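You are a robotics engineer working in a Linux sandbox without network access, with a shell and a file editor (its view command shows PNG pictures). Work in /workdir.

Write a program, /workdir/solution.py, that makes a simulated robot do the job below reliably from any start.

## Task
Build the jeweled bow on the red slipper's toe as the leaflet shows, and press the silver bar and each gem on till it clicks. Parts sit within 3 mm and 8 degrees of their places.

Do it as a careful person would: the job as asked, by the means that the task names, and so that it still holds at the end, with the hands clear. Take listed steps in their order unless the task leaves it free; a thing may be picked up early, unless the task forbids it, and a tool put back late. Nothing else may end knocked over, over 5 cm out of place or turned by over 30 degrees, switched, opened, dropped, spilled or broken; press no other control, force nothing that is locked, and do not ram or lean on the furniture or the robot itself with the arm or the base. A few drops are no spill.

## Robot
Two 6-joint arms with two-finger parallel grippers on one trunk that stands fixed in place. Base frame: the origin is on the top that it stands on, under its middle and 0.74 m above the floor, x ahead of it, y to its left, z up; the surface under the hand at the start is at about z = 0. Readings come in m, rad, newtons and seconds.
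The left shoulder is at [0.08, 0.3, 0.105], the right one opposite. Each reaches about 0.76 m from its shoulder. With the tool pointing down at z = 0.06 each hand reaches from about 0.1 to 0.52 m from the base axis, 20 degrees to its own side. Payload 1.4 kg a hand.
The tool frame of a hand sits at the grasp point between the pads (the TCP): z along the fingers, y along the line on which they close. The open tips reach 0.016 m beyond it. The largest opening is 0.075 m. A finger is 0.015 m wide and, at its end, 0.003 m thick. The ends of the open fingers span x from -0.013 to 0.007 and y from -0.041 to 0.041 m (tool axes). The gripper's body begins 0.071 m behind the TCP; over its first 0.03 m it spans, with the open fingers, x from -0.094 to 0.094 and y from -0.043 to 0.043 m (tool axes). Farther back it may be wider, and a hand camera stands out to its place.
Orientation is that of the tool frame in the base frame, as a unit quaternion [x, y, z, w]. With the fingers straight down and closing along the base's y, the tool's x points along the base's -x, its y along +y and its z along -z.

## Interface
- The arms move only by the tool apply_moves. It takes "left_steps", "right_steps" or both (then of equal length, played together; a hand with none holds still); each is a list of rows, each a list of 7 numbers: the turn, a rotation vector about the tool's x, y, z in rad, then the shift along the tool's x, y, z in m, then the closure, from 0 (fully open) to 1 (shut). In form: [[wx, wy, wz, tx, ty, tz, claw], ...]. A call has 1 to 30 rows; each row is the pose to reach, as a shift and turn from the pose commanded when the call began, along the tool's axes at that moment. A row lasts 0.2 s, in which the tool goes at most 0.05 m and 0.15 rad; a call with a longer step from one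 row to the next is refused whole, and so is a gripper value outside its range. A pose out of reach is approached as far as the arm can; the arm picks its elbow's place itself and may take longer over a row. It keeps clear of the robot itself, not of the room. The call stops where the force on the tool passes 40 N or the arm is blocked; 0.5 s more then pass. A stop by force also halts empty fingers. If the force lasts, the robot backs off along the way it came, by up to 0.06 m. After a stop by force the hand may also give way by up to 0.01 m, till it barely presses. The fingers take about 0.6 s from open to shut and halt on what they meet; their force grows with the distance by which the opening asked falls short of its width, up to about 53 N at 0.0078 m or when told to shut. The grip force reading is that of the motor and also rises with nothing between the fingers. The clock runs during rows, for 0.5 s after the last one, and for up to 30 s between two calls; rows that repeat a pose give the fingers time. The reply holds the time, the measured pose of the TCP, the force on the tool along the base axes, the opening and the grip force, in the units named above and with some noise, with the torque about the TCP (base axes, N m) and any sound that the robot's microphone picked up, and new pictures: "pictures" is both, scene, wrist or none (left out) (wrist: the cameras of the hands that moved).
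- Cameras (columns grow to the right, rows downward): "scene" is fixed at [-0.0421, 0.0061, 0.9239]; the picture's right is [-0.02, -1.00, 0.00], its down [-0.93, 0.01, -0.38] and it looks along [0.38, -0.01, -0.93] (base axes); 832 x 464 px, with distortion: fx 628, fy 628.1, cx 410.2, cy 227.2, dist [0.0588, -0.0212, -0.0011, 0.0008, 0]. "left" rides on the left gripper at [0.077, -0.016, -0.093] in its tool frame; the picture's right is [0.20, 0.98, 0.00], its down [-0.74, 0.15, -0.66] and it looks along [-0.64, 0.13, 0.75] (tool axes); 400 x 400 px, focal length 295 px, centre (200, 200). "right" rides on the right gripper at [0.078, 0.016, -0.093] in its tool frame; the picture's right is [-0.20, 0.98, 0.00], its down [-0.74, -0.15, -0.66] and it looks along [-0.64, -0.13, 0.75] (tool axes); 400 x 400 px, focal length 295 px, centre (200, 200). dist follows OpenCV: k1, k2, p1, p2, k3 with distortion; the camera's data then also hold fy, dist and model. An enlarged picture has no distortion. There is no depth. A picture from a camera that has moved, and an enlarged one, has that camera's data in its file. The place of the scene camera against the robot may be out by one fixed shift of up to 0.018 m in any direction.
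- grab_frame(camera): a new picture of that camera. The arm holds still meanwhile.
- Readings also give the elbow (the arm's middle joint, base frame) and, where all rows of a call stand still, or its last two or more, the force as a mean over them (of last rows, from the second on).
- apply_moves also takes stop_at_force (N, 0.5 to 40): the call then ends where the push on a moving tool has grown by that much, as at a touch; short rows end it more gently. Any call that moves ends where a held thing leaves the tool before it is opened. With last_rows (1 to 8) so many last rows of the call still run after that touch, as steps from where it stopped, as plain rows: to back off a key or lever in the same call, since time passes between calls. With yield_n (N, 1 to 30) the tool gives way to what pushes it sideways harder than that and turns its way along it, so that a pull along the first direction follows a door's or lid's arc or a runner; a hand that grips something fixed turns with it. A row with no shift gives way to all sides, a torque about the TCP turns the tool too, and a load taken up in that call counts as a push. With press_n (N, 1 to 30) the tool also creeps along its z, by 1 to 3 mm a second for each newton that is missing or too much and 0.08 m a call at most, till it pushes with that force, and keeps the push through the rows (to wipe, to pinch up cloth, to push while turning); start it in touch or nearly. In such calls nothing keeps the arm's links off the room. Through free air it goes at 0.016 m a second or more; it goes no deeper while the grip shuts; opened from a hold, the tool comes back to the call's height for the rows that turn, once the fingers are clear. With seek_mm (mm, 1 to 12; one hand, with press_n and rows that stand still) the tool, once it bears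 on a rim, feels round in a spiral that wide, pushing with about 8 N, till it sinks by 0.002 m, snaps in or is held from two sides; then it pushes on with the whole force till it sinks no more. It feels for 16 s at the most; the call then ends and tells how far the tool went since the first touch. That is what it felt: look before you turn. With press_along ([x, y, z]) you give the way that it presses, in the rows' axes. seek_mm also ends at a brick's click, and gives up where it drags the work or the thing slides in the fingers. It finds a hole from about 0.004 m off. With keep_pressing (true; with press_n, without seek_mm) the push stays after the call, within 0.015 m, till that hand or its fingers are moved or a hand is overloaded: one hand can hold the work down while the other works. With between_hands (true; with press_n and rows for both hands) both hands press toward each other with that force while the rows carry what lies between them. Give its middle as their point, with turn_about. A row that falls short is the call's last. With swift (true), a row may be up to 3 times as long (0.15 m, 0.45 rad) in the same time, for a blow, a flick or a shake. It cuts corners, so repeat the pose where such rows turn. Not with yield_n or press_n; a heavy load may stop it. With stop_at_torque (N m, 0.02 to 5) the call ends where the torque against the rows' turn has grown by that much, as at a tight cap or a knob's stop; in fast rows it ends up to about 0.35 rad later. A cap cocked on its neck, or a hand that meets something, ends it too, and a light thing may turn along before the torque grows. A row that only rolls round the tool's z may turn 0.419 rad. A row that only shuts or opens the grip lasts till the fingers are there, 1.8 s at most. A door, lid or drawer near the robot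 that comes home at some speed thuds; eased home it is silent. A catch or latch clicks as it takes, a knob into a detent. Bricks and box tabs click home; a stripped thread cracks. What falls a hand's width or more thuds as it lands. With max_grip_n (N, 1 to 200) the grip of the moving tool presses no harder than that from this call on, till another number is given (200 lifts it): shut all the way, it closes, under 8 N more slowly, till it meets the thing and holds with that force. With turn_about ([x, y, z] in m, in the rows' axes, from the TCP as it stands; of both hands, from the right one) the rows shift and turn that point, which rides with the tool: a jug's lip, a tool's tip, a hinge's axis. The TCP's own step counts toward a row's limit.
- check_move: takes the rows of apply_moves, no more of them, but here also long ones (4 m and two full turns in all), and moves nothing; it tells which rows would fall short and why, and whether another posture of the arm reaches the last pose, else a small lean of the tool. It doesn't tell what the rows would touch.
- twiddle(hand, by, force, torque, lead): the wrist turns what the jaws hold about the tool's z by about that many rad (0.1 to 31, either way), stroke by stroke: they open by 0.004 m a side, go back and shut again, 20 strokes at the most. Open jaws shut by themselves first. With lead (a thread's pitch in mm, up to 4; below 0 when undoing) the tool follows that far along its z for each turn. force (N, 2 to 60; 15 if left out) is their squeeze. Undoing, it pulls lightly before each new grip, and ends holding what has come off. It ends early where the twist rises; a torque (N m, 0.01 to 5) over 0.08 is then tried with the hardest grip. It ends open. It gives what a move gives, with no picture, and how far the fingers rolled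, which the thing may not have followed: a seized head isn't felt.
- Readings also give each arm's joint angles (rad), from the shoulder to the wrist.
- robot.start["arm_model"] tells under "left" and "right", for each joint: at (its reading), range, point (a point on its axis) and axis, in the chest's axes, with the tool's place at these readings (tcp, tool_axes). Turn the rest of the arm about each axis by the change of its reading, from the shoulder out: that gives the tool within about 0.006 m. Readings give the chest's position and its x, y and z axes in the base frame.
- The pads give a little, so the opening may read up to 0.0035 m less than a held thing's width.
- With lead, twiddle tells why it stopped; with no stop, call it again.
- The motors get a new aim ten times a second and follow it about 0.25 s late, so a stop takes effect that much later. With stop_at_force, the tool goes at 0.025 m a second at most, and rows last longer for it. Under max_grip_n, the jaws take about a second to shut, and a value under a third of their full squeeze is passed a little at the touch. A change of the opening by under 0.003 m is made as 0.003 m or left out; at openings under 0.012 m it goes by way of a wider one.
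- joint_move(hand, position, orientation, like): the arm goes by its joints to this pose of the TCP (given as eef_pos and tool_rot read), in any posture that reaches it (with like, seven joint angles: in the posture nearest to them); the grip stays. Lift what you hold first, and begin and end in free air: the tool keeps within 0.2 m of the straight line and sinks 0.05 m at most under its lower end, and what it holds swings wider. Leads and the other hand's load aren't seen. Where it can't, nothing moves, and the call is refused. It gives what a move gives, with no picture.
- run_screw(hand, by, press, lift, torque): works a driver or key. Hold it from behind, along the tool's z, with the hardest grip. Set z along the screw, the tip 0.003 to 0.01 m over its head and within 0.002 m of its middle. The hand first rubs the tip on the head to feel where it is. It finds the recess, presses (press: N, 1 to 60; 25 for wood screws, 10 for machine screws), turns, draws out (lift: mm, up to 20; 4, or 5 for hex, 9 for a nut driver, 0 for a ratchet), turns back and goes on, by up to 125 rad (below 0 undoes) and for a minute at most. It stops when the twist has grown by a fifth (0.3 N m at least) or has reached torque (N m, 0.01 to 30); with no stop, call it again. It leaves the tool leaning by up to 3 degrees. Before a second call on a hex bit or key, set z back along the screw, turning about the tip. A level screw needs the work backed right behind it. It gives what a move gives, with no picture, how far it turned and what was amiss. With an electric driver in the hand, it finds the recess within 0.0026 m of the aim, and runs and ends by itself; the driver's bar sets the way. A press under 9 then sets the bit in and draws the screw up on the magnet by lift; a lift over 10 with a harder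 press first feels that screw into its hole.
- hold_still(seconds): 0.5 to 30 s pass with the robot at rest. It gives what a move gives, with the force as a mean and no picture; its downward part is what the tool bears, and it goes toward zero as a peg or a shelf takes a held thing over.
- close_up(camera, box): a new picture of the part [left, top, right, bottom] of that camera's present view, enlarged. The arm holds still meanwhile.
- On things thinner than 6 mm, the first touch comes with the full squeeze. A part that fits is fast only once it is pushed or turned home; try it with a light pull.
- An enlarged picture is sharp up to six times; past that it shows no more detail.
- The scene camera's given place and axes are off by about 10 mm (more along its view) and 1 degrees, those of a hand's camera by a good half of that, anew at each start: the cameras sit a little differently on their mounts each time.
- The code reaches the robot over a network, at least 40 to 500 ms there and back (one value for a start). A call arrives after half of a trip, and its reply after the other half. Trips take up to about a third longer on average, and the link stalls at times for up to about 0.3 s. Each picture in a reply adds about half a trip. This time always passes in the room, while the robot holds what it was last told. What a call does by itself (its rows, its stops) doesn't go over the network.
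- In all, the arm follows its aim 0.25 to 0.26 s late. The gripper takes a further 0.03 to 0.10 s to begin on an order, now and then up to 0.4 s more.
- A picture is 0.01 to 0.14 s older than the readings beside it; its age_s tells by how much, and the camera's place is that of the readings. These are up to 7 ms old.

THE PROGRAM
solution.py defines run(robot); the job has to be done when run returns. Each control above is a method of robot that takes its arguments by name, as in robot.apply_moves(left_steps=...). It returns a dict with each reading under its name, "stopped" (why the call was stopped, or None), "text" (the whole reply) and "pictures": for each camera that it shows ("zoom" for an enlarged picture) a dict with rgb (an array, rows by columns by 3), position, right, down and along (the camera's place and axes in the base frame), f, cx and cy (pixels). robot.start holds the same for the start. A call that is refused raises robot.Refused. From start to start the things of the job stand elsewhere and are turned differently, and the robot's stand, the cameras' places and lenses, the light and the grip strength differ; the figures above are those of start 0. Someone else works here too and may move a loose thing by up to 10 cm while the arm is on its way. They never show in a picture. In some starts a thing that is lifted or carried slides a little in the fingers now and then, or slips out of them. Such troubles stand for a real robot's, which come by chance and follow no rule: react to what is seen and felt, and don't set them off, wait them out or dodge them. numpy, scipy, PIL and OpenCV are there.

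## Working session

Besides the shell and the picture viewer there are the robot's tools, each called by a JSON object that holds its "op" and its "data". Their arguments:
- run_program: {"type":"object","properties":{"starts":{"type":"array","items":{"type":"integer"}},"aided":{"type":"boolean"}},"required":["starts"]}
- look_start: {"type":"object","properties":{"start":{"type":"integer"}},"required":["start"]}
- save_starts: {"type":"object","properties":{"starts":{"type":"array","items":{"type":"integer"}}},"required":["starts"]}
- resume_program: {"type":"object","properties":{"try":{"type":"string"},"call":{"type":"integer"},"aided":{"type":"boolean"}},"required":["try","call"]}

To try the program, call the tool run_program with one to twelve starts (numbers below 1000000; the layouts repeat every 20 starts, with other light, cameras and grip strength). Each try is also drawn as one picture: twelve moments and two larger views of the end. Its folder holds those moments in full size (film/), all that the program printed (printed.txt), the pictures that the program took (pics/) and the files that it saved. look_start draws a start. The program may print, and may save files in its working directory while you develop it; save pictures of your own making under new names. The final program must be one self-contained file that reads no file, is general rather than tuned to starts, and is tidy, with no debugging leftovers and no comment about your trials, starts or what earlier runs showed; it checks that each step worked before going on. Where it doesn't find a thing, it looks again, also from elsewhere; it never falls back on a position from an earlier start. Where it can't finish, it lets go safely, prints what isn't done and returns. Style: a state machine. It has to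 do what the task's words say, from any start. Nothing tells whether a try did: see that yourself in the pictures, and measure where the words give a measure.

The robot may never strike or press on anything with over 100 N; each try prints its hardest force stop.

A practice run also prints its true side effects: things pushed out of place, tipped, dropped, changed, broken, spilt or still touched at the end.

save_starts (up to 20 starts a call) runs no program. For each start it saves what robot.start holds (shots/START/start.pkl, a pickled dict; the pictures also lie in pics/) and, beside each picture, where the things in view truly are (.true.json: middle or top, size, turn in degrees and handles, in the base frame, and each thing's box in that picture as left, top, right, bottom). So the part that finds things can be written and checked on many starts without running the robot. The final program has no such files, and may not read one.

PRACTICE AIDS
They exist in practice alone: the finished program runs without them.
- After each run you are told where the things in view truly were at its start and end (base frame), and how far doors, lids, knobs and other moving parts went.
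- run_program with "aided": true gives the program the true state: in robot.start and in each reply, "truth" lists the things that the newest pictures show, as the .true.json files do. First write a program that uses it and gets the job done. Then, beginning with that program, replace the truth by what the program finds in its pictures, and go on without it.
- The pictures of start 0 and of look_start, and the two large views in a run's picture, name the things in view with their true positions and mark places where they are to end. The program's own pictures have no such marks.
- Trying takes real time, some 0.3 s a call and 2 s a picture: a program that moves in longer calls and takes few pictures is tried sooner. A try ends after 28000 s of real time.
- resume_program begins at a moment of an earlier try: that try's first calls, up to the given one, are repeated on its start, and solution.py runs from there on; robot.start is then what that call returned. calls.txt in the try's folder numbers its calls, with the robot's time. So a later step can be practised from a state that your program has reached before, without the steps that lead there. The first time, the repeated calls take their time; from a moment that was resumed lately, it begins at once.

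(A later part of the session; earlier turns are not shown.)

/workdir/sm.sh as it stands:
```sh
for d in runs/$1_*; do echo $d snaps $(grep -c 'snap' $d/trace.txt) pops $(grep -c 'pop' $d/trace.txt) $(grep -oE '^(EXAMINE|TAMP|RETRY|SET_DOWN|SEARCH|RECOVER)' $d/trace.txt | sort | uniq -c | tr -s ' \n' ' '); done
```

```bash
cd /workdir && sh sm.sh 046; awk '/ALIGN step 4/{p=1} p{print} /step 5/{if(p)exit}' runs/046_start2112/trace.txt | cut -c1-165 | head -150
```

```text
runs/046_start2112 snaps 6 pops 0 3 EXAMINE 2 RECOVER 1 SET_DOWN 2 TAMP
runs/046_start2113 snaps 6 pops 0 3 SET_DOWN
runs/046_start2114 snaps 6 pops 0
runs/046_start2115 snaps 6 pops 0 7 SET_DOWN
runs/046_start2116 snaps 7 pops 1 2 EXAMINE 1 TAMP
runs/046_start2117 snaps 6 pops 0 1 RECOVER 1 SET_DOWN
runs/046_start2118 snaps 6 pops 0
runs/046_start2119 snaps 6 pops 0 1 EXAMINE 1 TAMP
runs/046_start2124 snaps 6 pops 0 4 SET_DOWN
runs/046_start2125 snaps 6 pops 0 3 SET_DOWN
runs/046_start2135 snaps 6 pops 0 1 EXAMINE 8 SET_DOWN
runs/046_start2136 snaps 6 pops 0 2 EXAMINE
ALIGN step 4 #95 t 249
   settle #96 l to [-62.71   0.94 115.43] off [ 0.15 -0.22 -0.54 -0.11 -0.09 -0.13] F [ 1.4 -0.1 -0.1] w 14.9 
   look o034 left 0.95 57 moved [-0.32  0.1   0.15 -0.03  0.04 -0.1 ] 
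   held o035 0.87 167 moved [-0.31 -0.01 -0.31  0.14  0.41  0.1 ] at [-0.15 -0.01 20.12]
   stack o036 0.85 159 plate [-63.3    0.19  -0.01]
INSERT step 4 #98 t 253
   settle #99 l to [-63.26  -0.1  110.12] off [ 1.35  0.73 -0.95  0.23 -0.04  0.38] F [-1.2 -0.6 -0.3] w 14.9 
   settle #100 l to [-63.26  -0.1  110.12] off [-0.64 -1.07 -0.28 -0.16  0.04 -0.27] F [1.  0.6 0.1] w 14.9 
   settle #101 l to [-63.26  -0.1  106.12] off [ 0.52 -0.96  2.66 -0.33 -0.44 -0.03] F [-0.4  0.4  1.4] w 14.9 
   feel #102 [ 0.46 -0.47  0.53 -0.08 -0.04 -0.27] F [-2.9 -0.7  1.3]
PRESS step 4 #102 t 267
     push #103 [ 0.02  0.65 -0.65  0.18  0.07 -0.05] F [ 0.  -0.5 11. ] w 14.9  
     push #104 [-0.28  0.75 -1.06  0.09  0.15  0.13] F [ 0.1  0.8 17.2] w 14.9  
     push #105 [-0.43  1.18 -3.38  0.18  0.39  0.13] F [ 0.   1.1 21.6] w 14.9  
     push #106 [ 0.23 -0.25 -0.32 -0.07 -0.33  0.06] F [-3.4 -1.1 -1. ] w 14.9  
EXAMINE step 4 #106 t 276
   look o037 left 0.99 66 moved [-0.22 -0.24 -0.29  0.04 -0.08 -0.02] 
   stack o038 0.89 178 plate [-62.32   0.84  -0.37]
RELEASE step 4 #108 t 276
   line #110 l to [-62.68  -1.09 132.34] off [-0.27  0.05 -2.8  -0.   -0.    0.05] F [-2.5 -0.2 -0.9] w 24.0 
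CHECK step 4 #110 t 281
   settle #111 l to [-62.95  -1.04 132.54] off [-0.58 -0.41 -0.76 -0.01  0.24 -0.03] F [1.9 2.6 1.2] w 60.0 
   look o039 left 1.00 102 moved [ 0.19  0.09  0.05  0.07 -0.01  0.15] 
   stack o040 0.90 226 plate [-62.28   0.37  -0.36]
   thing o041 red gem 0.79 68 moved [-0.19 -1.48 -0.1  -1.17  2.17  1.31] at [-62.28  -0.51  92.64] tilt 2 yaw -89
TAMP step 4 #112 t 284
   travel #113 l to [-62.28   0.37 134.  ] off [ 0.2  -1.25 -0.14  0.2  -0.19  0.11] F [-1.   0.  -0.2] w 0.0 
   look o042 left 1.00 74 moved [ 0.01 -0.03  0.05 -0.02 -0.02 -0.08] 
   settle #114 l to [-62.28   0.37 120.  ] off [ 0.64 -0.5   0.26 -0.15 -0.09  0.04] F [0. 0. 0.] w 0.0 
   settle #115 l to [-62.28   0.37 113.  ] off [ 2.88  0.1   4.66 -0.15 -1.05 -0.13] F [-0.2 -0.2  2.9] w 0.0 
     push #116 [-0.21  0.92 -0.87  0.32  0.24  0.12] F [ 1.2  0.6 10.9] w 0.0  
     push #117 [-0.52  1.73 -1.97  0.65  0.24 -0.06] F [-0.9  0.9 16.7] w 0.0  
     push #118 [-1.25  2.13 -4.4   0.73  0.48 -0.02] F [ 0.9  0.  23.3] w 0.0  
     push #119 [-2.12  2.41 -5.33  0.73  0.8   0.04] F [ 0.1 -1.  29.7] w 0.0  
     push #120 [-0.3   0.65  0.07  0.24 -0.32  0.09] F [-3.6 -1.7 -1.7] w 0.0  
   line #121 l to [-62.28   0.37 139.  ] off [ 0.24 -1.02 -0.17 -0.14 -0.52 -0.09] F [-2.9  0.5 -1.8] w 0.0 
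  !! Trouble('the red gem does not click')
RECOVER step 4 #121 t 307
LOCATE step 4 #121 t 307
   travel #122 l to [-62.63  12.78 151.89] off [ 0.45 -2.69 -1.21 -0.32  0.13 -0.97] F [-1.1 -1.1 -2.7] w 49.7 
   look o043 left 1.00 106 moved [ 0.15 -0.02 -0.02 -0.07  0.02 -0.06] 
   thing o044 red gem 0.79 122 moved [-0.61  0.65  0.02 -0.01  0.    0.28] at [-62.8   -0.48  94.27] tilt 0 yaw -90
   travel #125 l to [-68.9    6.54 153.89] off [-0.77  1.73  1.28  0.3   0.35  0.91] F [1.  1.  0.3] w 49.7 
   look o045 left 0.97 240 moved [ 0.06  0.18  0.02  0.2  -0.02  0.09] 
   gem_pose red gem 1 mid [-63.04   0.55  94.25] tilt 0 az 0 miss 1.18 lead 0.08
   thing o046 red gem 0.61 110 moved [ 0.45 -1.67  0.02 -0.02  0.01 -1.93] at [-62.58  -1.11  94.27] tilt 0 yaw 1
   travel #128 l to [-62.89  10.83 153.42] off [ 0.3  -3.54 -0.31 -0.37 -0.55 -1.  ] F [ 0.7 -1.1 -0.5] w 49.7 
   look o047 left 1.00 110 moved [ 0.18  0.12  0.05  0.08 -0.08 -0.07] 
   thing o048 red gem 0.85 146 moved [-0.22  0.69  0.01 -0.01 -0.   -0.69] at [-62.81  -0.42  94.27] tilt 0 yaw -0
THINK step 4 #129 t 330
   plan left cost 0.3 tool x [-1.  0.  0.] z [-0. -0. -1.] open 26 seat x [-0.01 -1.    0.  ] 0.1s
APPROACH step 4 #129 t 330
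   travel #130 l to [-62.81  -0.4  138.82] off [-2.76  0.86  0.62 -0.03  0.39  1.04] F [-2.8  0.1 -2.3] w 25.7 
   look o049 left 0.99 246 moved [ 0.26  0.33 -0.17  0.13 -0.07 -0.05] 
   gem_pose red gem 2 mid [-62.46  -0.46  92.9 ] tilt 0 az 0 miss 1.36 lead 0.10
   gem_pose red gem 1 mid [-64.75  -1.16  98.05] tilt 45 az 11 miss 1.28 lead 0.10
   thing o050 red gem 0.90 183 moved [-0.97 -0.1  -0.01 -0.01  0.01 -2.89] at [-63.43  -0.55  94.24] tilt 0 yaw -0
PICK step 4 #132 t 338
   settle #133 l to [-63.42  -0.55 120.79] off [ 0.01  0.44  0.69  0.06 -0.16  0.02] F [-0.3  0.3 -1.8] w 25.7 
   settle #134 l to [-63.42  -0.55 108.79] off [ 1.19 -0.46  0.2  -0.06 -0.16  0.13] F [-0.1  0.9 -0.1] w 25.7 
   line #136 l to [-63.42  -0.55 138.79] off [-0.19 -0.25 -3.92 -0.06  0.26  0.24] F [-0.9 -0.3 -2.2] w 15.1 
BRING step 4 #136 t 350
   travel #137 l to [-62.28   1.55 131.1 ] off [ 2.08 -0.82  0.86 -0.21 -0.04 -0.88] F [1.4 0.  0.2] w 15.1 
ALIGN step 4 #137 t 355
   settle #138 l to [-62.28   1.55 116.1 ] off [-0.04 -1.05  0.21 -0.07 -0.07 -0.18] F [-2.3  0.8 -1.3] w 15.1 
   look o051 left 1.00 61 moved [ 0.25 -0.05  0.18 -0.02 -0.08  0.07] 
   held o052 0.89 179 moved [-0.78 -0.3  -0.41  2.21  1.2  -3.06] at [ 0.47 -0.3  20.69]
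   stack o053 0.84 189 plate [-62.09   0.72  -0.29]
INSERT step 4 #140 t 359
   settle #141 l to [-61.58   0.69 110.69] off [-1.11  0.11 -0.12  0.04  0.03 -0.02] F [-1.9  0.6 -2.4] w 15.1 
   settle #142 l to [-61.58   0.69 110.69] off [-0.11 -0.1  -0.11  0.04  0.03  0.06] F [-0.9  0.7 -0.8] w 14.9 
   settle #143 l to [-61.58   0.69 106.69] off [ 1.44  0.29  2.27  0.17 -0.61  0.05] F [-2.4 -0.9  0.6] w 14.9 
   feel #144 [ 1.37 -0.03  0.14  0.26 -0.37 -0.19] F [-1.5  0.5  1.1]
PRESS step 4 #144 t 373
     push #145 [ 0.56  1.1  -0.45  0.18  0.08  0.04] F [ 1.9  1.  12. ] w 14.9  
     push #146 [ 0.54  1.89 -0.66  0.42  0.3   0.3 ] F [ 0.4  0.8 17.7] w 14.9  
     push #147 [ 0.21  1.78 -2.59  0.36  0.55  0.07] F [-1.1 -1.8 22.4] w 14.9  
     push #148 [ 0.17  0.39  0.37  0.16 -0.08  0.03] F [0.2 0.4 0.5] w 14.9  
EXAMINE step 4 #148 t 382
   look o054 left 0.98 64 moved [ 0.06 -0.2  -0.33 -0.02  0.01 -0.02] 
   stack o055 0.79 156 plate [-62.13   1.05  -0.39]
RELEASE step 4 #150 t 382
   line #152 l to [-60.12   0.82 133.44] off [-1.41 -0.99 -2.06 -0.06  0.42 -0.07] F [-1.2  0.3 -2.3] w 24.0 
CHECK step 4 #152 t 387
   settle #153 l to [-61.53  -0.17 134.38] off [-0.48  0.39  0.2  -0.08 -0.06 -0.19] F [-0.1 -1.5 -1.5] w 60.0 
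   look o056 left 0.98 105 moved [ 0.17 -0.22  0.2   0.04 -0.07 -0.06] 
   stack o057 0.79 197 plate [-62.33   0.98  -0.17]
   thing o058 red gem 0.78 87 moved [ 2.13  0.14  0.2  -1.1  -6.86 -2.85] at [-60.74   1.33  92.9 ] tilt 7 yaw 87
  !! Trouble('the red gem does not lie in its seat')
RECOVER step 4 #154 t 390
LOCATE step 4 #154 t 390
   travel #155 l to [-60.15   2.08 153.3 ] off [ 2.02 -0.13 -3.04 -0.74  0.57  0.58] F [ 0.2  0.6 -2.3] w 49.9 
   look o059 left 0.97 144 moved [-0.24  0.14 -0.04 -0.05  0.    0.11] 
   gem_pose red gem 1 mid [-61.44  -1.39  97.06] tilt 23 az 106 miss 1.07 lead 0.13
   thing o060 red gem 0.78 131 moved [ 1.64  0.33  0.34  9.82 -1.71 -0.87] at [-59.95  -2.06  97.69] tilt 14 yaw 175
   travel #158 l to [-81.87  -0.32 153.88] off [-0.35  1.44  2.46  0.18 -0.01  1.01] F [-0.2  1.   1.5] w 49.9 
   look o061 left 0.99 245 moved [ 0.9   0.04  0.17  0.03 -0.17  0.07] 
   gem_pose red gem 2 mid [-62.15   1.39  92.52] tilt 30 az 98 miss 1.29 lead 0.01
   gem_pose red gem 1 mid [-64.73   5.79  99.68] tilt 52 az 123 miss 1.33 lead 0.03
   thing o062 red gem 0.64 77 moved [ 1.48 -0.31  0.34  3.18 -1.72 -3.32] at [-60.67   0.8   93.01] tilt 27 yaw 176
   travel #161 l to [-63.7   -7.99 152.63] off [ 0.48  0.26 -0.55 -0.33 -0.19 -0.23] F [-0.5  1.9 -2.5] w 49.9 
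   look o063 left 0.97 238 moved [ 0.38 -0.13 -0.08  0.05 -0.06 -0.07] 
   gem_pose red gem 2 mid [-63.79   0.5   93.08] tilt 98 az 172 miss 1.48 lead 0.08
   gem_pose red gem 1 mid [-64.21  -4.83  99.47] tilt 105 az 167 miss 1.41 lead 0.14
   thing o064 red gem 0.49 84 moved [ 1.49  0.16  1.15 -5.75 -3.92  5.52] at [-62.27  -0.03  93.76] tilt 102 yaw -80
THINK step 4 #162 t 415
   plan left cost 2.8 tool x [-0.1  -0.95  0.28] z [ 0.09 -0.29 -0.95] open 26 rest [ -30.  -215.    15.9] tilt 0 0.6s
APPROACH step 4 #162 t 415
   travel #163 l to [-65.46   5.37 137.47] off [ 3.38  1.56  1.72  1.11 -0.48  0.  ] F [ 0.  -0.5  0.9] w 25.9 
   look o065 left 1.00 212 moved [-0.03 -0.43  0.05  0.14 -0.06 -0.31] 
   gem_pose red gem 2 mid [-61.32   0.25  93.04] tilt 0 az 0 miss 1.43 lead 0.01
   gem_pose red gem 1 mid [-61.32  -0.    94.25] tilt 0 az 0 miss 0.97 lead 0.17
   thing o066 red gem 0.97 222 moved [ 0.36  0.5   0.   -0.01 -0.02 -0.31] at [-60.96   0.5   94.25] tilt 0 yaw 87
THINK step 4 #164 t 421
   plan left cost 0.8 tool x [ 0.05  1.   -0.  ] z [ 0. -0. -1.] open 26 seat x [-0. -1.  0.] 0.1s
APPROACH step 4 #164 t 421
   travel #166 l to [-60.97   0.5  138.8 ] off [ 0.91 -0.53 -1.96 -0.36  0.39  0.78] F [-0.2  0.4 -0.6] w 25.9 
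   look o067 left 0.96 170 moved [ 0.02 -0.04  0.01  0.08  0.03  0.35] 
   gem_pose red gem 2 mid [-61.     0.33  93.18] tilt 0 az 0 miss 1.12 lead 0.16
   gem_pose red gem 1 mid [-62.4    4.76  99.84] tilt 75 az 167 miss 1.20 lead 0.10
   thing o068 red gem 0.77 149 moved [ 0.02  0.15  0.   -0.   -0.01 -1.29] at [-60.98   0.48  94.25] tilt 0 yaw 86
PICK step 4 #168 t 432
   settle #169 l to [-60.99   0.48 120.8 ] off [ 0.76  0.63  0.61  0.04 -0.01  0.13] F [-0.6 -0.8  0.8] w 25.9 
   settle #170 l to [-60.99   0.48 108.8 ] off [-0.53  0.64 -1.01  0.05  0.15  0.21] F [-0.1 -0.8 -1.5] w 25.9 
   line #172 l to [-60.99   0.48 138.8 ] off [ 0.12  0.34 -3.03  0.01 -0.12  0.24] F [-1.5  2.  -4.1] w 14.9 
BRING step 4 #172 t 445
   travel #174 l to [-62.33   0.19 129.83] off [ 1.03 -2.16  1.78  0.03 -0.39 -0.92] F [ 0.6 -0.7  0.9] w 14.9 
ALIGN step 4 #174 t 455
   settle #175 l to [-62.33   0.19 114.83] off [ 0.93 -0.32  0.37  0.11 -0.21 -0.24] F [-0.2  0.4  0.1] w 14.9 
   look o069 left 1.00 62 moved [ 0.12  0.37  0.22  0.03 -0.01 -0.07] 
   held o070 0.97 221 moved [ 1.24 -0.03  0.35  0.71  2.96 -0.66] at [ 0.45 -0.03 20.18]
   stack o071 0.83 176 plate [-62.02   0.6   -0.38]
INSERT step 4 #177 t 458
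   settle #178 l to [-61.8    0.01 110.17] off [ 0.48  0.09  0.15 -0.12  0.02  0.19] F [ 2.3 -1.3  1.6] w 14.9 
   settle #179 l to [-61.8    0.01 106.17] off [ 0.47  0.5   1.26 -0.2  -0.21 -0.06] F [1.  1.6 1.7] w 14.9 
   feel #180 [ 0.7   0.26 -0.94  0.2   0.02  0.03] F [-0.7 -0.7  2.6]
PRESS step 4 #180 t 470
     push #181 [ 0.29  0.41 -0.62  0.24  0.5   0.05] F [ 0.6  1.6 10.7] w 14.9  
     push #182 [-0.13  0.5  -1.96  0.17  0.89  0.1 ] F [ 0.7  0.7 17.2] w 14.9  snap
     push #183 [ 0.24 -0.3  -1.14  0.    0.57  0.09] F [-0.3  0.1  1.1] w 14.9  
RELEASE step 4 #183 t 476
   line #185 l to [-60.67  -0.   130.1 ] off [ 0.89  0.04 -3.08  0.03 -0.01 -0.01] F [-4.   0.3 -3.3] w 23.8 
LOCATE step 5 #185 t 480
```

{"op": "run_program", "data": {"starts": [2200,2201,2202,2203,2204,2205,2206,2207,2208,2209,2210,2211]}}

```text
start 2200: the program ran to its end; ended at 596 s after 239 calls; force stops 0; side effects: none; picture: runs/047_start2200/film.png
truly, at the start (base frame, m): ribbon tail piece middle [0.295, 0.135, 0.023], turned -90.0 degrees; large bow middle [0.425, 0.2, 0.024], turned -90.0 degrees; small bow middle [0.435, -0.18, 0.023], turned -90.0 degrees; setting bar middle [0.31, 0.23, 0.024], turned 0.0 degrees; square gem middle [0.361, -0.061, 0.018], turned 27.0 degrees; round gem middle [0.225, -0.272, 0.006], turned -150.0 degrees; round gem middle [0.267, -0.159, 0.021], turned 159.0 degrees; round gem middle [0.477, -0.252, 0.018], turned -75.0 degrees; round gem middle [0.471, 0.075, 0.018], turned 159.0 degrees; bow leaflet middle [0.614, 0.104, 0.133], turned -86.0 degrees; flat glitter slipper middle [0.36, 0.01, 0.048], turned -90.0 degrees; bow work board middle [0.36, 0.01, 0.014], turned -90.0 degrees
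truly, at the end (base frame, m): ribbon tail piece middle [0.278, 0.007, 0.064], turned -89.0 degrees; large bow middle [0.298, 0.008, 0.07], turned 91.0 degrees; small bow middle [0.298, 0.008, 0.077], turned -89.0 degrees; setting bar middle [0.297, 0.008, 0.085], turned -90.0 degrees; square gem middle [0.297, 0.008, 0.092], turned -90.0 degrees; round gem middle [0.297, 0.028, 0.092], turned -104.0 degrees; round gem middle [0.297, -0.011, 0.092], turned -164.0 degrees; round gem middle [0.298, -0.029, 0.092], turned -74.0 degrees; round gem middle [0.297, 0.045, 0.092], turned -15.0 degrees; flat glitter slipper middle [0.359, 0.01, 0.048], turned -89.0 degrees; bow work board middle [0.36, 0.01, 0.014], turned -90.0 degrees; bow leaflet middle [0.614, 0.104, 0.133], turned -86.0 degrees

start 2201: the program ran to its end; ended at 846 s after 319 calls; force stops 0; side effects: none; picture: runs/047_start2201/film.png
truly, at the start (base frame, m): ribbon tail piece middle [0.295, 0.285, 0.023], turned -90.0 degrees; large bow middle [0.425, 0.35, 0.024], turned -90.0 degrees; small bow middle [0.435, -0.03, 0.023], turned -90.0 degrees; setting bar middle [0.31, 0.38, 0.024], turned 0.0 degrees; square gem middle [0.464, 0.072, 0.018], turned -28.0 degrees; round gem middle [0.374, -0.11, 0.018], turned 36.0 degrees; round gem middle [0.256, -0.074, 0.021], turned 160.0 degrees; round gem middle [0.232, -0.037, 0.006], turned -79.0 degrees; round gem middle [0.376, 0.034, 0.018], turned 90.0 degrees; flat glitter slipper middle [0.36, 0.16, 0.048], turned -90.0 degrees; bow work board middle [0.36, 0.16, 0.014], turned -90.0 degrees; bow leaflet middle [0.611, 0.13, 0.133], turned -92.0 degrees
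truly, at the end (base frame, m): ribbon tail piece middle [0.279, 0.158, 0.064], turned -90.0 degrees; large bow middle [0.299, 0.158, 0.07], turned 90.0 degrees; small bow middle [0.299, 0.158, 0.077], turned -90.0 degrees; setting bar middle [0.299, 0.158, 0.085], turned -89.0 degrees; square gem middle [0.299, 0.158, 0.092], turned -90.0 degrees; round gem middle [0.299, 0.177, 0.092], turned -13.0 degrees; round gem middle [0.299, 0.138, 0.092], turned 45.0 degrees; round gem middle [0.3, 0.121, 0.092], turned -105.0 degrees; round gem middle [0.299, 0.195, 0.092], turned -74.0 degrees; flat glitter slipper middle [0.361, 0.158, 0.048], turned -90.0 degrees; bow work board middle [0.36, 0.16, 0.014], turned -90.0 degrees; bow leaflet middle [0.611, 0.13, 0.133], turned -92.0 degrees

start 2202: the program ran to its end; ended at 484 s after 213 calls; force stops 0; side effects: none; picture: runs/047_start2202/film.png
truly, at the start (base frame, m): ribbon tail piece middle [0.295, 0.335, 0.023], turned -90.0 degrees; large bow middle [0.425, 0.4, 0.024], turned -90.0 degrees; small bow middle [0.435, 0.02, 0.023], turned -90.0 degrees; setting bar middle [0.31, 0.43, 0.024], turned 0.0 degrees; square gem middle [0.409, 0.286, 0.018], turned -69.0 degrees; round gem middle [0.293, -0.042, 0.021], turned -75.0 degrees; round gem middle [0.233, -0.019, 0.006], turned -88.0 degrees; flat glitter slipper middle [0.36, 0.21, 0.048], turned -90.0 degrees; bow work board middle [0.36, 0.21, 0.014], turned -90.0 degrees; bow leaflet middle [0.607, 0.225, 0.133], turned -86.0 degrees
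truly, at the end (base frame, m): ribbon tail piece middle [0.279, 0.21, 0.064], turned -90.0 degrees; large bow middle [0.299, 0.21, 0.07], turned -90.0 degrees; small bow middle [0.299, 0.21, 0.077], turned -90.0 degrees; setting bar middle [0.299, 0.209, 0.085], turned -90.0 degrees; square gem middle [0.299, 0.209, 0.092], turned 0.0 degrees; round gem middle [0.299, 0.19, 0.092], turned -16.0 degrees; round gem middle [0.299, 0.229, 0.092], turned -105.0 degrees; round gem middle [0.299, 0.246, 0.092], turned -165.0 degrees; round gem middle [0.299, 0.172, 0.092], turned 134.0 degrees; flat glitter slipper middle [0.361, 0.209, 0.048], turned -91.0 degrees; bow work board middle [0.36, 0.21, 0.014], turned -90.0 degrees; bow leaflet middle [0.607, 0.225, 0.133], turned -86.0 degrees

start 2203: the program ran to its end; ended at 520 s after 226 calls; force stops 0; side effects: none; picture: runs/047_start2203/film.png
truly, at the start (base frame, m): ribbon tail piece middle [0.195, 0.435, 0.023], turned -90.0 degrees; large bow middle [0.325, 0.5, 0.024], turned -90.0 degrees; small bow middle [0.335, 0.12, 0.023], turned -90.0 degrees; setting bar middle [0.21, 0.53, 0.024], turned 0.0 degrees; round gem middle [0.212, 0.069, 0.021], turned 155.0 degrees; round gem middle [0.093, 0.127, 0.006], turned 58.0 degrees; round gem middle [0.3, 0.017, 0.006], turned -155.0 degrees; round gem middle [0.369, 0.381, 0.018], turned -95.0 degrees; bow leaflet middle [0.501, 0.324, 0.133], turned -89.0 degrees; flat glitter slipper middle [0.26, 0.31, 0.048], turned -90.0 degrees; bow work board middle [0.26, 0.31, 0.014], turned -90.0 degrees
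truly, at the end (base frame, m): ribbon tail piece middle [0.179, 0.312, 0.064], turned -91.0 degrees; large bow middle [0.199, 0.311, 0.07], turned -91.0 degrees; small bow middle [0.199, 0.311, 0.077], turned 89.0 degrees; setting bar middle [0.199, 0.311, 0.085], turned 90.0 degrees; square gem middle [0.199, 0.311, 0.092], turned -90.0 degrees; round gem middle [0.199, 0.292, 0.092], turned 15.0 degrees; round gem middle [0.199, 0.331, 0.092], turned -45.0 degrees; round gem middle [0.199, 0.274, 0.092], turned -165.0 degrees; round gem middle [0.199, 0.348, 0.092], turned -14.0 degrees; flat glitter slipper middle [0.261, 0.311, 0.048], turned -91.0 degrees; bow work board middle [0.26, 0.31, 0.014], turned -90.0 degrees; bow leaflet middle [0.554, 0.313, 0.133], turned -90.0 degrees

start 2204: the program ran to its end; ended at 573 s after 232 calls; force stops 0; side effects: none; picture: runs/047_start2204/film.png
truly, at the start (base frame, m): ribbon tail piece middle [0.295, 0.435, 0.023], turned -90.0 degrees; large bow middle [0.425, 0.5, 0.024], turned -90.0 degrees; small bow middle [0.435, 0.12, 0.023], turned -90.0 degrees; setting bar middle [0.31, 0.53, 0.024], turned 0.0 degrees; square gem middle [0.496, 0.146, 0.006], turned 159.0 degrees; round gem middle [0.231, 0.13, 0.006], turned 45.0 degrees; round gem middle [0.363, 0.036, 0.018], turned -132.0 degrees; round gem middle [0.421, 0.044, 0.018], turned 162.0 degrees; round gem middle [0.404, 0.39, 0.018], turned -85.0 degrees; flat glitter slipper middle [0.36, 0.31, 0.048], turned -90.0 degrees; bow work board middle [0.36, 0.31, 0.014], turned -90.0 degrees
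truly, at the end (base frame, m): ribbon tail piece middle [0.277, 0.31, 0.064], turned -90.0 degrees; large bow middle [0.297, 0.31, 0.07], turned -90.0 degrees; small bow middle [0.297, 0.31, 0.077], turned -90.0 degrees; setting bar middle [0.297, 0.309, 0.085], turned -90.0 degrees; square gem middle [0.297, 0.309, 0.092], turned 179.0 degrees; round gem middle [0.297, 0.329, 0.092], turned -45.0 degrees; round gem middle [0.297, 0.29, 0.092], turned 135.0 degrees; round gem middle [0.297, 0.272, 0.092], turned -135.0 degrees; round gem middle [0.297, 0.346, 0.092], turned 75.0 degrees; flat glitter slipper middle [0.359, 0.31, 0.048], turned -90.0 degrees; bow work board middle [0.36, 0.31, 0.014], turned -90.0 degrees

start 2205: the program ran to its end; ended at 615 s after 248 calls; force stops 0; side effects: none; picture: runs/047_start2205/film.png
truly, at the start (base frame, m): ribbon tail piece middle [0.245, 0.335, 0.023], turned -90.0 degrees; large bow middle [0.375, 0.4, 0.024], turned -90.0 degrees; small bow middle [0.385, 0.02, 0.023], turned -90.0 degrees; setting bar middle [0.26, 0.43, 0.024], turned 0.0 degrees; square gem middle [0.373, 0.31, 0.018], turned 18.0 degrees; round gem middle [0.184, 0.006, 0.006], turned -102.0 degrees; round gem middle [0.314, 0.272, 0.018], turned -60.0 degrees; flat glitter slipper middle [0.31, 0.21, 0.048], turned -90.0 degrees; bow work board middle [0.31, 0.21, 0.014], turned -90.0 degrees; bow leaflet middle [0.559, 0.336, 0.133], turned -93.0 degrees
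truly, at the end (base frame, m): ribbon tail piece middle [0.227, 0.21, 0.064], turned -91.0 degrees; large bow middle [0.247, 0.209, 0.07], turned -91.0 degrees; small bow middle [0.247, 0.209, 0.077], turned -91.0 degrees; setting bar middle [0.247, 0.21, 0.085], turned -91.0 degrees; square gem middle [0.247, 0.21, 0.092], turned -91.0 degrees; round gem middle [0.247, 0.19, 0.092], turned 43.0 degrees; round gem middle [0.248, 0.229, 0.092], turned -106.0 degrees; round gem middle [0.247, 0.173, 0.092], turned 134.0 degrees; round gem middle [0.248, 0.247, 0.092], turned 134.0 degrees; flat glitter slipper middle [0.309, 0.209, 0.048], turned -91.0 degrees; bow work board middle [0.31, 0.21, 0.014], turned -90.0 degrees; bow leaflet middle [0.559, 0.336, 0.133], turned -93.0 degrees

start 2206: the program ran to its end; ended at 573 s after 239 calls; force stops 0; side effects: none; picture: runs/047_start2206/film.png
truly, at the start (base frame, m): ribbon tail piece middle [0.245, 0.185, 0.023], turned -90.0 degrees; large bow middle [0.375, 0.25, 0.024], turned -90.0 degrees; small bow middle [0.385, -0.13, 0.023], turned -90.0 degrees; setting bar middle [0.26, 0.28, 0.024], turned 0.0 degrees; square gem middle [0.368, -0.052, 0.018], turned 178.0 degrees; round gem middle [0.192, -0.126, 0.018], turned -116.0 degrees; round gem middle [0.343, -0.196, 0.018], turned -43.0 degrees; round gem middle [0.182, -0.06, 0.006], turned 98.0 degrees; round gem middle [0.401, 0.167, 0.018], turned 60.0 degrees; bow leaflet middle [0.555, 0.119, 0.133], turned -91.0 degrees; flat glitter slipper middle [0.31, 0.06, 0.048], turned -90.0 degrees; bow work board middle [0.31, 0.06, 0.014], turned -90.0 degrees
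truly, at the end (base frame, m): ribbon tail piece middle [0.226, 0.056, 0.064], turned -89.0 degrees; large bow middle [0.246, 0.057, 0.07], turned 91.0 degrees; small bow middle [0.246, 0.057, 0.077], turned -90.0 degrees; setting bar middle [0.246, 0.057, 0.085], turned -91.0 degrees; square gem middle [0.246, 0.057, 0.092], turned 180.0 degrees; round gem middle [0.246, 0.037, 0.092], turned -46.0 degrees; round gem middle [0.246, 0.076, 0.092], turned -15.0 degrees; round gem middle [0.246, 0.02, 0.092], turned -46.0 degrees; round gem middle [0.246, 0.094, 0.092], turned -16.0 degrees; flat glitter slipper middle [0.308, 0.058, 0.048], turned -89.0 degrees; bow work board middle [0.31, 0.06, 0.014], turned -90.0 degrees; bow leaflet middle [0.555, 0.119, 0.133], turned -91.0 degrees

start 2207: the program ran to its end; ended at 596 s after 244 calls; force stops 0; side effects: none; picture: runs/047_start2207/film.png
truly, at the start (base frame, m): ribbon tail piece middle [0.295, 0.335, 0.023], turned -90.0 degrees; large bow middle [0.425, 0.4, 0.024], turned -90.0 degrees; small bow middle [0.435, 0.02, 0.023], turned -90.0 degrees; setting bar middle [0.31, 0.43, 0.024], turned 0.0 degrees; square gem middle [0.386, 0.127, 0.018], turned -86.0 degrees; round gem middle [0.268, 0.019, 0.021], turned 157.0 degrees; round gem middle [0.32, -0.018, 0.021], turned -66.0 degrees; round gem middle [0.395, -0.115, 0.006], turned -45.0 degrees; round gem middle [0.476, -0.003, 0.018], turned -168.0 degrees; flat glitter slipper middle [0.36, 0.21, 0.048], turned -90.0 degrees; bow work board middle [0.36, 0.21, 0.014], turned -90.0 degrees; bow leaflet middle [0.62, 0.23, 0.133], turned -88.0 degrees
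truly, at the end (base frame, m): ribbon tail piece middle [0.279, 0.209, 0.064], turned -91.0 degrees; large bow middle [0.299, 0.209, 0.07], turned -91.0 degrees; small bow middle [0.299, 0.209, 0.077], turned -91.0 degrees; setting bar middle [0.299, 0.209, 0.085], turned -91.0 degrees; square gem middle [0.299, 0.209, 0.092], turned -1.0 degrees; round gem middle [0.299, 0.229, 0.092], turned -17.0 degrees; round gem middle [0.298, 0.19, 0.092], turned -76.0 degrees; round gem middle [0.298, 0.172, 0.092], turned -106.0 degrees; round gem middle [0.299, 0.246, 0.092], turned -166.0 degrees; flat glitter slipper middle [0.361, 0.208, 0.048], turned -91.0 degrees; bow work board middle [0.36, 0.21, 0.014], turned -90.0 degrees; bow leaflet middle [0.62, 0.23, 0.133], turned -88.0 degrees

start 2208: the program ran to its end; ended at 535 s after 229 calls; force stops 0; side effects: none; picture: runs/047_start2208/film.png
truly, at the start (base frame, m): ribbon tail piece middle [0.195, 0.435, 0.023], turned -90.0 degrees; large bow middle [0.325, 0.5, 0.024], turned -90.0 degrees; small bow middle [0.335, 0.12, 0.023], turned -90.0 degrees; setting bar middle [0.21, 0.53, 0.024], turned 0.0 degrees; square gem middle [0.407, 0.121, 0.006], turned 12.0 degrees; round gem middle [0.272, 0.04, 0.018], turned 137.0 degrees; round gem middle [0.18, 0.235, 0.018], turned -137.0 degrees; round gem middle [0.289, 0.243, 0.018], turned 135.0 degrees; bow leaflet middle [0.517, 0.297, 0.133], turned -91.0 degrees; flat glitter slipper middle [0.26, 0.31, 0.048], turned -90.0 degrees; bow work board middle [0.26, 0.31, 0.014], turned -90.0 degrees
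truly, at the end (base frame, m): ribbon tail piece middle [0.178, 0.311, 0.064], turned -91.0 degrees; large bow middle [0.198, 0.31, 0.07], turned -91.0 degrees; small bow middle [0.198, 0.31, 0.077], turned 89.0 degrees; setting bar middle [0.199, 0.31, 0.085], turned 90.0 degrees; square gem middle [0.199, 0.31, 0.092], turned -180.0 degrees; round gem middle [0.199, 0.329, 0.092], turned -15.0 degrees; round gem middle [0.199, 0.29, 0.092], turned 46.0 degrees; round gem middle [0.198, 0.347, 0.092], turned 46.0 degrees; round gem middle [0.199, 0.273, 0.092], turned 136.0 degrees; flat glitter slipper middle [0.261, 0.309, 0.048], turned -91.0 degrees; bow work board middle [0.26, 0.31, 0.014], turned -90.0 degrees; bow leaflet middle [0.517, 0.297, 0.133], turned -91.0 degrees
Not done: a red gem does not show in its seat
Not done: a green gem does not show in its seat
Not done: a green gem does not show in its seat
Not done: a blue gem does not show in its seat
Not done: a blue gem does not show in its seat

start 2209: the program ran to its end; ended at 481 s after 205 calls; force stops 0; side effects: none; picture: runs/047_start2209/film.png
truly, at the start (base frame, m): ribbon tail piece middle [0.295, 0.385, 0.023], turned -90.0 degrees; large bow middle [0.425, 0.45, 0.024], turned -90.0 degrees; small bow middle [0.435, 0.07, 0.023], turned -90.0 degrees; setting bar middle [0.31, 0.48, 0.024], turned 0.0 degrees; round gem middle [0.292, -0.012, 0.018], turned 65.0 degrees; round gem middle [0.285, 0.173, 0.018], turned 119.0 degrees; round gem middle [0.259, 0.111, 0.021], turned -95.0 degrees; round gem middle [0.369, 0.347, 0.018], turned 110.0 degrees; flat glitter slipper middle [0.36, 0.26, 0.048], turned -90.0 degrees; bow work board middle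 [0.36, 0.26, 0.014], turned -90.0 degrees; bow leaflet middle [0.619, 0.347, 0.133], turned -90.0 degrees
truly, at the end (base frame, m): ribbon tail piece middle [0.278, 0.259, 0.064], turned -90.0 degrees; large bow middle [0.298, 0.259, 0.07], turned -90.0 degrees; small bow middle [0.298, 0.259, 0.077], turned -90.0 degrees; setting bar middle [0.298, 0.259, 0.085], turned -90.0 degrees; square gem middle [0.298, 0.259, 0.092], turned -90.0 degrees; round gem middle [0.298, 0.24, 0.092], turned 105.0 degrees; round gem middle [0.298, 0.278, 0.093], turned -75.0 degrees; round gem middle [0.298, 0.222, 0.092], turned -75.0 degrees; round gem middle [0.298, 0.296, 0.092], turned -105.0 degrees; flat glitter slipper middle [0.36, 0.259, 0.048], turned -90.0 degrees; bow work board middle [0.36, 0.26, 0.014], turned -90.0 degrees; bow leaflet middle [0.619, 0.347, 0.133], turned -90.0 degrees

start 2210: the program ran to its end; ended at 533 s after 222 calls; force stops 0; side effects: none; picture: runs/047_start2210/film.png
truly, at the start (base frame, m): ribbon tail piece middle [0.295, 0.335, 0.023], turned -90.0 degrees; large bow middle [0.425, 0.4, 0.024], turned -90.0 degrees; small bow middle [0.435, 0.02, 0.023], turned -90.0 degrees; setting bar middle [0.31, 0.43, 0.024], turned 0.0 degrees; round gem middle [0.439, -0.069, 0.018], turned 4.0 degrees; round gem middle [0.329, -0.121, 0.006], turned 179.0 degrees; round gem middle [0.233, 0.007, 0.006], turned -100.0 degrees; round gem middle [0.313, 0.103, 0.021], turned -117.0 degrees; flat glitter slipper middle [0.36, 0.21, 0.048], turned -90.0 degrees; bow work board middle [0.36, 0.21, 0.014], turned -90.0 degrees; bow leaflet middle [0.621, 0.251, 0.133], turned -92.0 degrees
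truly, at the end (base frame, m): ribbon tail piece middle [0.278, 0.21, 0.064], turned -91.0 degrees; large bow middle [0.298, 0.21, 0.07], turned -91.0 degrees; small bow middle [0.298, 0.21, 0.077], turned -91.0 degrees; setting bar middle [0.298, 0.209, 0.085], turned -90.0 degrees; square gem middle [0.298, 0.209, 0.092], turned 179.0 degrees; round gem middle [0.298, 0.229, 0.092], turned 14.0 degrees; round gem middle [0.297, 0.19, 0.092], turned 30.0 degrees; round gem middle [0.297, 0.172, 0.092], turned -16.0 degrees; round gem middle [0.298, 0.246, 0.092], turned -45.0 degrees; flat glitter slipper middle [0.36, 0.209, 0.048], turned -91.0 degrees; bow work board middle [0.36, 0.21, 0.014], turned -90.0 degrees; bow leaflet middle [0.621, 0.251, 0.133], turned -92.0 degrees

start 2211: the program ran to its end; ended at 598 s after 237 calls; force stops 0; side effects: none; picture: runs/047_start2211/film.png
truly, at the start (base frame, m): ribbon tail piece middle [0.245, 0.435, 0.023], turned -90.0 degrees; large bow middle [0.375, 0.5, 0.024], turned -90.0 degrees; small bow middle [0.385, 0.12, 0.023], turned -90.0 degrees; setting bar middle [0.26, 0.53, 0.024], turned 0.0 degrees; square gem middle [0.326, 0.171, 0.019], turned -40.0 degrees; round gem middle [0.211, 0.134, 0.021], turned 93.0 degrees; round gem middle [0.207, 0.227, 0.018], turned -169.0 degrees; round gem middle [0.199, 0.098, 0.02], turned 102.0 degrees; round gem middle [0.367, 0.214, 0.018], turned -11.0 degrees; flat glitter slipper middle [0.31, 0.31, 0.048], turned -90.0 degrees; bow work board middle [0.31, 0.31, 0.014], turned -90.0 degrees
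truly, at the end (base frame, m): ribbon tail piece middle [0.23, 0.308, 0.064], turned -90.0 degrees; large bow middle [0.25, 0.308, 0.07], turned -90.0 degrees; small bow middle [0.25, 0.308, 0.077], turned -90.0 degrees; setting bar middle [0.25, 0.308, 0.085], turned -89.0 degrees; square gem middle [0.25, 0.308, 0.092], turned 1.0 degrees; round gem middle [0.25, 0.289, 0.092], turned 45.0 degrees; round gem middle [0.25, 0.328, 0.092], turned 46.0 degrees; round gem middle [0.251, 0.271, 0.092], turned -15.0 degrees; round gem middle [0.249, 0.345, 0.092], turned 136.0 degrees; flat glitter slipper middle [0.312, 0.309, 0.048], turned -89.0 degrees; bow work board middle [0.31, 0.31, 0.014], turned -90.0 degrees
```

```bash
cd /workdir && sh sm.sh 047; echo; awk '/REVIEW/{p=1} p{print}' runs/047_start2208/trace.txt | cut -c1-165 | head -30; echo; awk '/ALIGN step 5/{p=1} p{print} /LOCATE step 7/{if(p)exit}' runs/047_start2209/trace.txt | grep -v "look o\|gem_pose" | cut -c1-165 | head -70; ls runs/047_start2203 | grep -v "^o[0-9]"; ls runs/047_start2203/film
```

```text
runs/047_start2200 snaps 7 pops 1 2 EXAMINE 2 TAMP
runs/047_start2201 snaps 6 pops 0 3 EXAMINE 3 SET_DOWN 2 TAMP
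runs/047_start2202 snaps 6 pops 0 1 EXAMINE 1 SET_DOWN
runs/047_start2203 snaps 6 pops 0 1 EXAMINE 3 SEARCH
runs/047_start2204 snaps 6 pops 0 2 SET_DOWN
runs/047_start2205 snaps 6 pops 0 3 SET_DOWN
runs/047_start2206 snaps 6 pops 0 1 EXAMINE 1 SET_DOWN 1 TAMP
runs/047_start2207 snaps 6 pops 0 1 EXAMINE 2 SET_DOWN 1 TAMP
runs/047_start2208 snaps 6 pops 0 1 EXAMINE 2 SET_DOWN
runs/047_start2209 snaps 6 pops 0 1 EXAMINE 2 SEARCH
runs/047_start2210 snaps 6 pops 0 11 SEARCH
runs/047_start2211 snaps 6 pops 0 1 EXAMINE 2 SET_DOWN

REVIEW step 9 #228 t 530
FINISH step 9 #228 t 530
   travel #229 l to [ 44.34 -14.07 193.43] off [-2.37 -1.54 -0.14  0.09 -0.03 -0.52] F [-3.  -0.5 -2.5] w 20.3 
ribbon True [-81.25   0.03  64.5 ]
large bow True [-61.25   0.13  70.5 ]
small bow True [-61.25   0.13  77.  ]
silver bar True [-61.25   0.13  84.  ]
red gem True [-61.25   0.13  91.75]
green gem True [-61.34  19.53  91.75]
green gem True [-61.16 -19.27  91.75]
blue gem True [-61.43  37.33  91.75]
blue gem True [-61.08 -37.07  91.75]
END step 9 calls 229 pics 78 t 535.2 cpu 41 real 1238

ALIGN step 5 #117 t 281
   settle #118 l to [-62.84  20.14 115.27] off [ 0.68  0.2  -0.44  0.08  0.02  0.04] F [0.7 0.1 0.5] w 12.2 
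   held o042 0.70 110 moved [-0.77  0.07 -0.53 -0.01 -0.1   0.65] at [-0.92  0.07 19.74]
   held o043 0.72 116 moved [-0.37 -0.06 -1.12  0.14 -0.15  0.91] at [-0.52 -0.06 19.15]
   stack o044 0.87 201 plate [-62.86   0.34  -0.52]
INSERT step 5 #120 t 284
   settle #121 l to [-62.63  18.9  109.75] off [-0.02 -0.67 -0.23 -0.   -0.14  0.04] F [-2.6 -0.2 -1.3] w 12.2 
   settle #122 l to [-62.63  18.9  105.75] off [ 1.11  0.79  0.17  0.23 -0.05  0.2 ] F [2.1 0.4 0.9] w 12.2 
PRESS step 5 #122 t 291
     push #123 [-1.33  0.88 -1.97  0.39  0.41 -0.13] F [-0.5  0.1 11. ] w 12.2  
     push #124 [-2.2  -0.09 -3.25  0.4   0.56 -0.4 ] F [-0.3  1.4 18.5] w 12.2  
     push #125 [-4.38 -0.17 -6.64  0.63  1.44 -0.34] F [ 2.3  1.  23.9] w 12.2  
     push #126 [-0.17 -0.38 -1.21  0.24  0.09 -0.28] F [ 0.  -0.9  0. ] w 12.2  
EXAMINE step 5 #126 t 299
   stack o046 0.75 175 plate [-61.54   0.23  -0.75]
RELEASE step 5 #128 t 299
   #129 HEARD snap STOPPED None w 21.3
   line #130 l to [-61.78  19.71 129.27] off [-0.19 -0.08 -3.5  -0.    0.23  0.05] F [ 1.1 -0.6 -0.5] w 21.3 
LOCATE step 6 #130 t 303
   travel #131 l to [ -57.29 -278.92   62.39] off [-0.39  0.03  4.52 -0.58  0.25 -0.09] F [ 1.1 -1.2  2.6] w 50.3 
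   thing o048 green gem 0.89 165 moved [ 0.06 -0.09  0.01 -0.02  0.02  0.22] at [ -67.6  -271.61   17.86] tilt 0 yaw 5
THINK step 6 #132 t 308
   plan left cost 0.0 tool x [ 0.64  0.77 -0.  ] z [-0. -0. -1.] open 24 seat x [0.01 1.   0.  ] 0.8s
APPROACH step 6 #132 t 308
   travel #134 l to [ -67.6  -271.6    62.41] off [ 1.29  2.97  2.88  0.13 -0.76  0.85] F [-1.7  3.6 -0.6] w 23.3 
   thing o050 green gem 0.95 206 moved [-0.16 -0.3   0.01  0.02 -0.02  0.26] at [ -68.04 -272.3    17.86] tilt 0 yaw 5
PICK step 6 #136 t 318
   settle #137 l to [ -68.05 -272.31   44.41] off [-1.66 -0.61  0.04  0.1  -0.06 -0.22] F [-0.6  1.4 -1.4] w 23.3 
   settle #138 l to [ -68.05 -272.31   32.41] off [ 0.7  -0.36  1.54 -0.26 -0.1   0.03] F [0.2 1.3 0.2] w 23.3 
   settle #139 l to [ -68.05 -272.31   44.41] off [-0.84  2.25 -2.96  0.7   0.24  0.04] F [-1.   0.7 -1.4] w 23.3 
   settle #140 l to [ -68.05 -272.31   31.34] off [ 0.58 -1.23  2.86 -0.72 -0.19 -0.23] F [-0.8  1.1 -0.2] w 23.3 
   settle #141 l to [ -68.05 -272.31   44.41] off [ 0.48 -0.9   0.72 -0.31  0.   -0.07] F [ 0.8 -1.8 -1. ] w 23.3 
   settle #142 l to [ -68.05 -272.31   30.08] off [ 0.98 -1.34  4.12 -0.61 -0.15  0.03] F [-0.9  1.5 -0.1] w 23.3 
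   line #144 l to [ -68.05 -272.31   62.41] off [ 0.32 -0.63 -6.32  0.41  0.49  0.04] F [ 0.1  0.3 -0.9] w 12.2 
BRING step 6 #144 t 342
   travel #145 l to [-61.81 -19.83 132.58] off [ 3.83 -2.92  0.03 -0.29 -0.53 -0.95] F [ 3.9 -2.1  1.5] w 12.2 
ALIGN step 6 #145 t 345
   settle #146 l to [-61.81 -19.83 117.58] off [-0.   -0.64 -0.86 -0.47 -0.03 -0.04] F [-2.9  0.9 -1.5] w 12.2 
   held o052 0.71 107 moved [-0.36  0.21 -0.58  0.08  0.1   0.97] at [ 0.45  0.21 22.  ]
   held o053 0.70 108 moved [ 0.12  0.06 -1.29  0.28 -0.07  1.19] at [ 0.93  0.06 21.29]
   stack o054 0.87 202 plate [-61.65   0.1   -0.37]
INSERT step 6 #148 t 348
   settle #149 l to [-62.01 -19.57 112.  ] off [ 0.95 -0.66  0.64 -0.47 -0.24  0.01] F [2.1 0.  0.1] w 12.2 
   settle #150 l to [-62.01 -19.57 112.  ] off [ 0.58 -1.14 -0.54 -0.22 -0.16  0.17] F [-0.5  0.8 -0.3] w 12.2 
   settle #151 l to [-62.01 -19.57 108.  ] off [ 0.21 -0.84 -0.14 -0.31 -0.08  0.01] F [-0.6  0.3 -0.8] w 12.2 
PRESS step 6 #151 t 357
     push #152 [-0.69 -0.41 -1.75 -0.22  0.41  0.07] F [ 0.2 -0.5 10.2] w 12.2  
     push #153 [-0.94  0.18 -3.34 -0.31  0.49  0.22] F [-0.6 -1.4 16.4] w 12.2  snap
     push #154 [ 0.32  1.08 -1.67 -0.06  0.1   0.22] F [ 3.3 -2.7  2.6] w 12.2  
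RELEASE step 6 #154 t 363
   line #156 l to [-61.58 -19.52 130.59] off [-0.46  0.55 -5.44  0.2   0.34  0.  ] F [-1.8 -0.1 -1.6] w 21.3 
LOCATE step 7 #156 t 366
calls.txt
film
film.png
log.pkl
meas.pkl
pics
printed.txt
sights.pkl
solution.py
start.pkl
trace.txt
00_0s.png
01_26s.png
02_52s.png
03_76s.png
04_101s.png
05_127s.png
06_165s.png
07_213s.png
08_266s.png
09_344s.png
10_425s.png
11_520s.png
```

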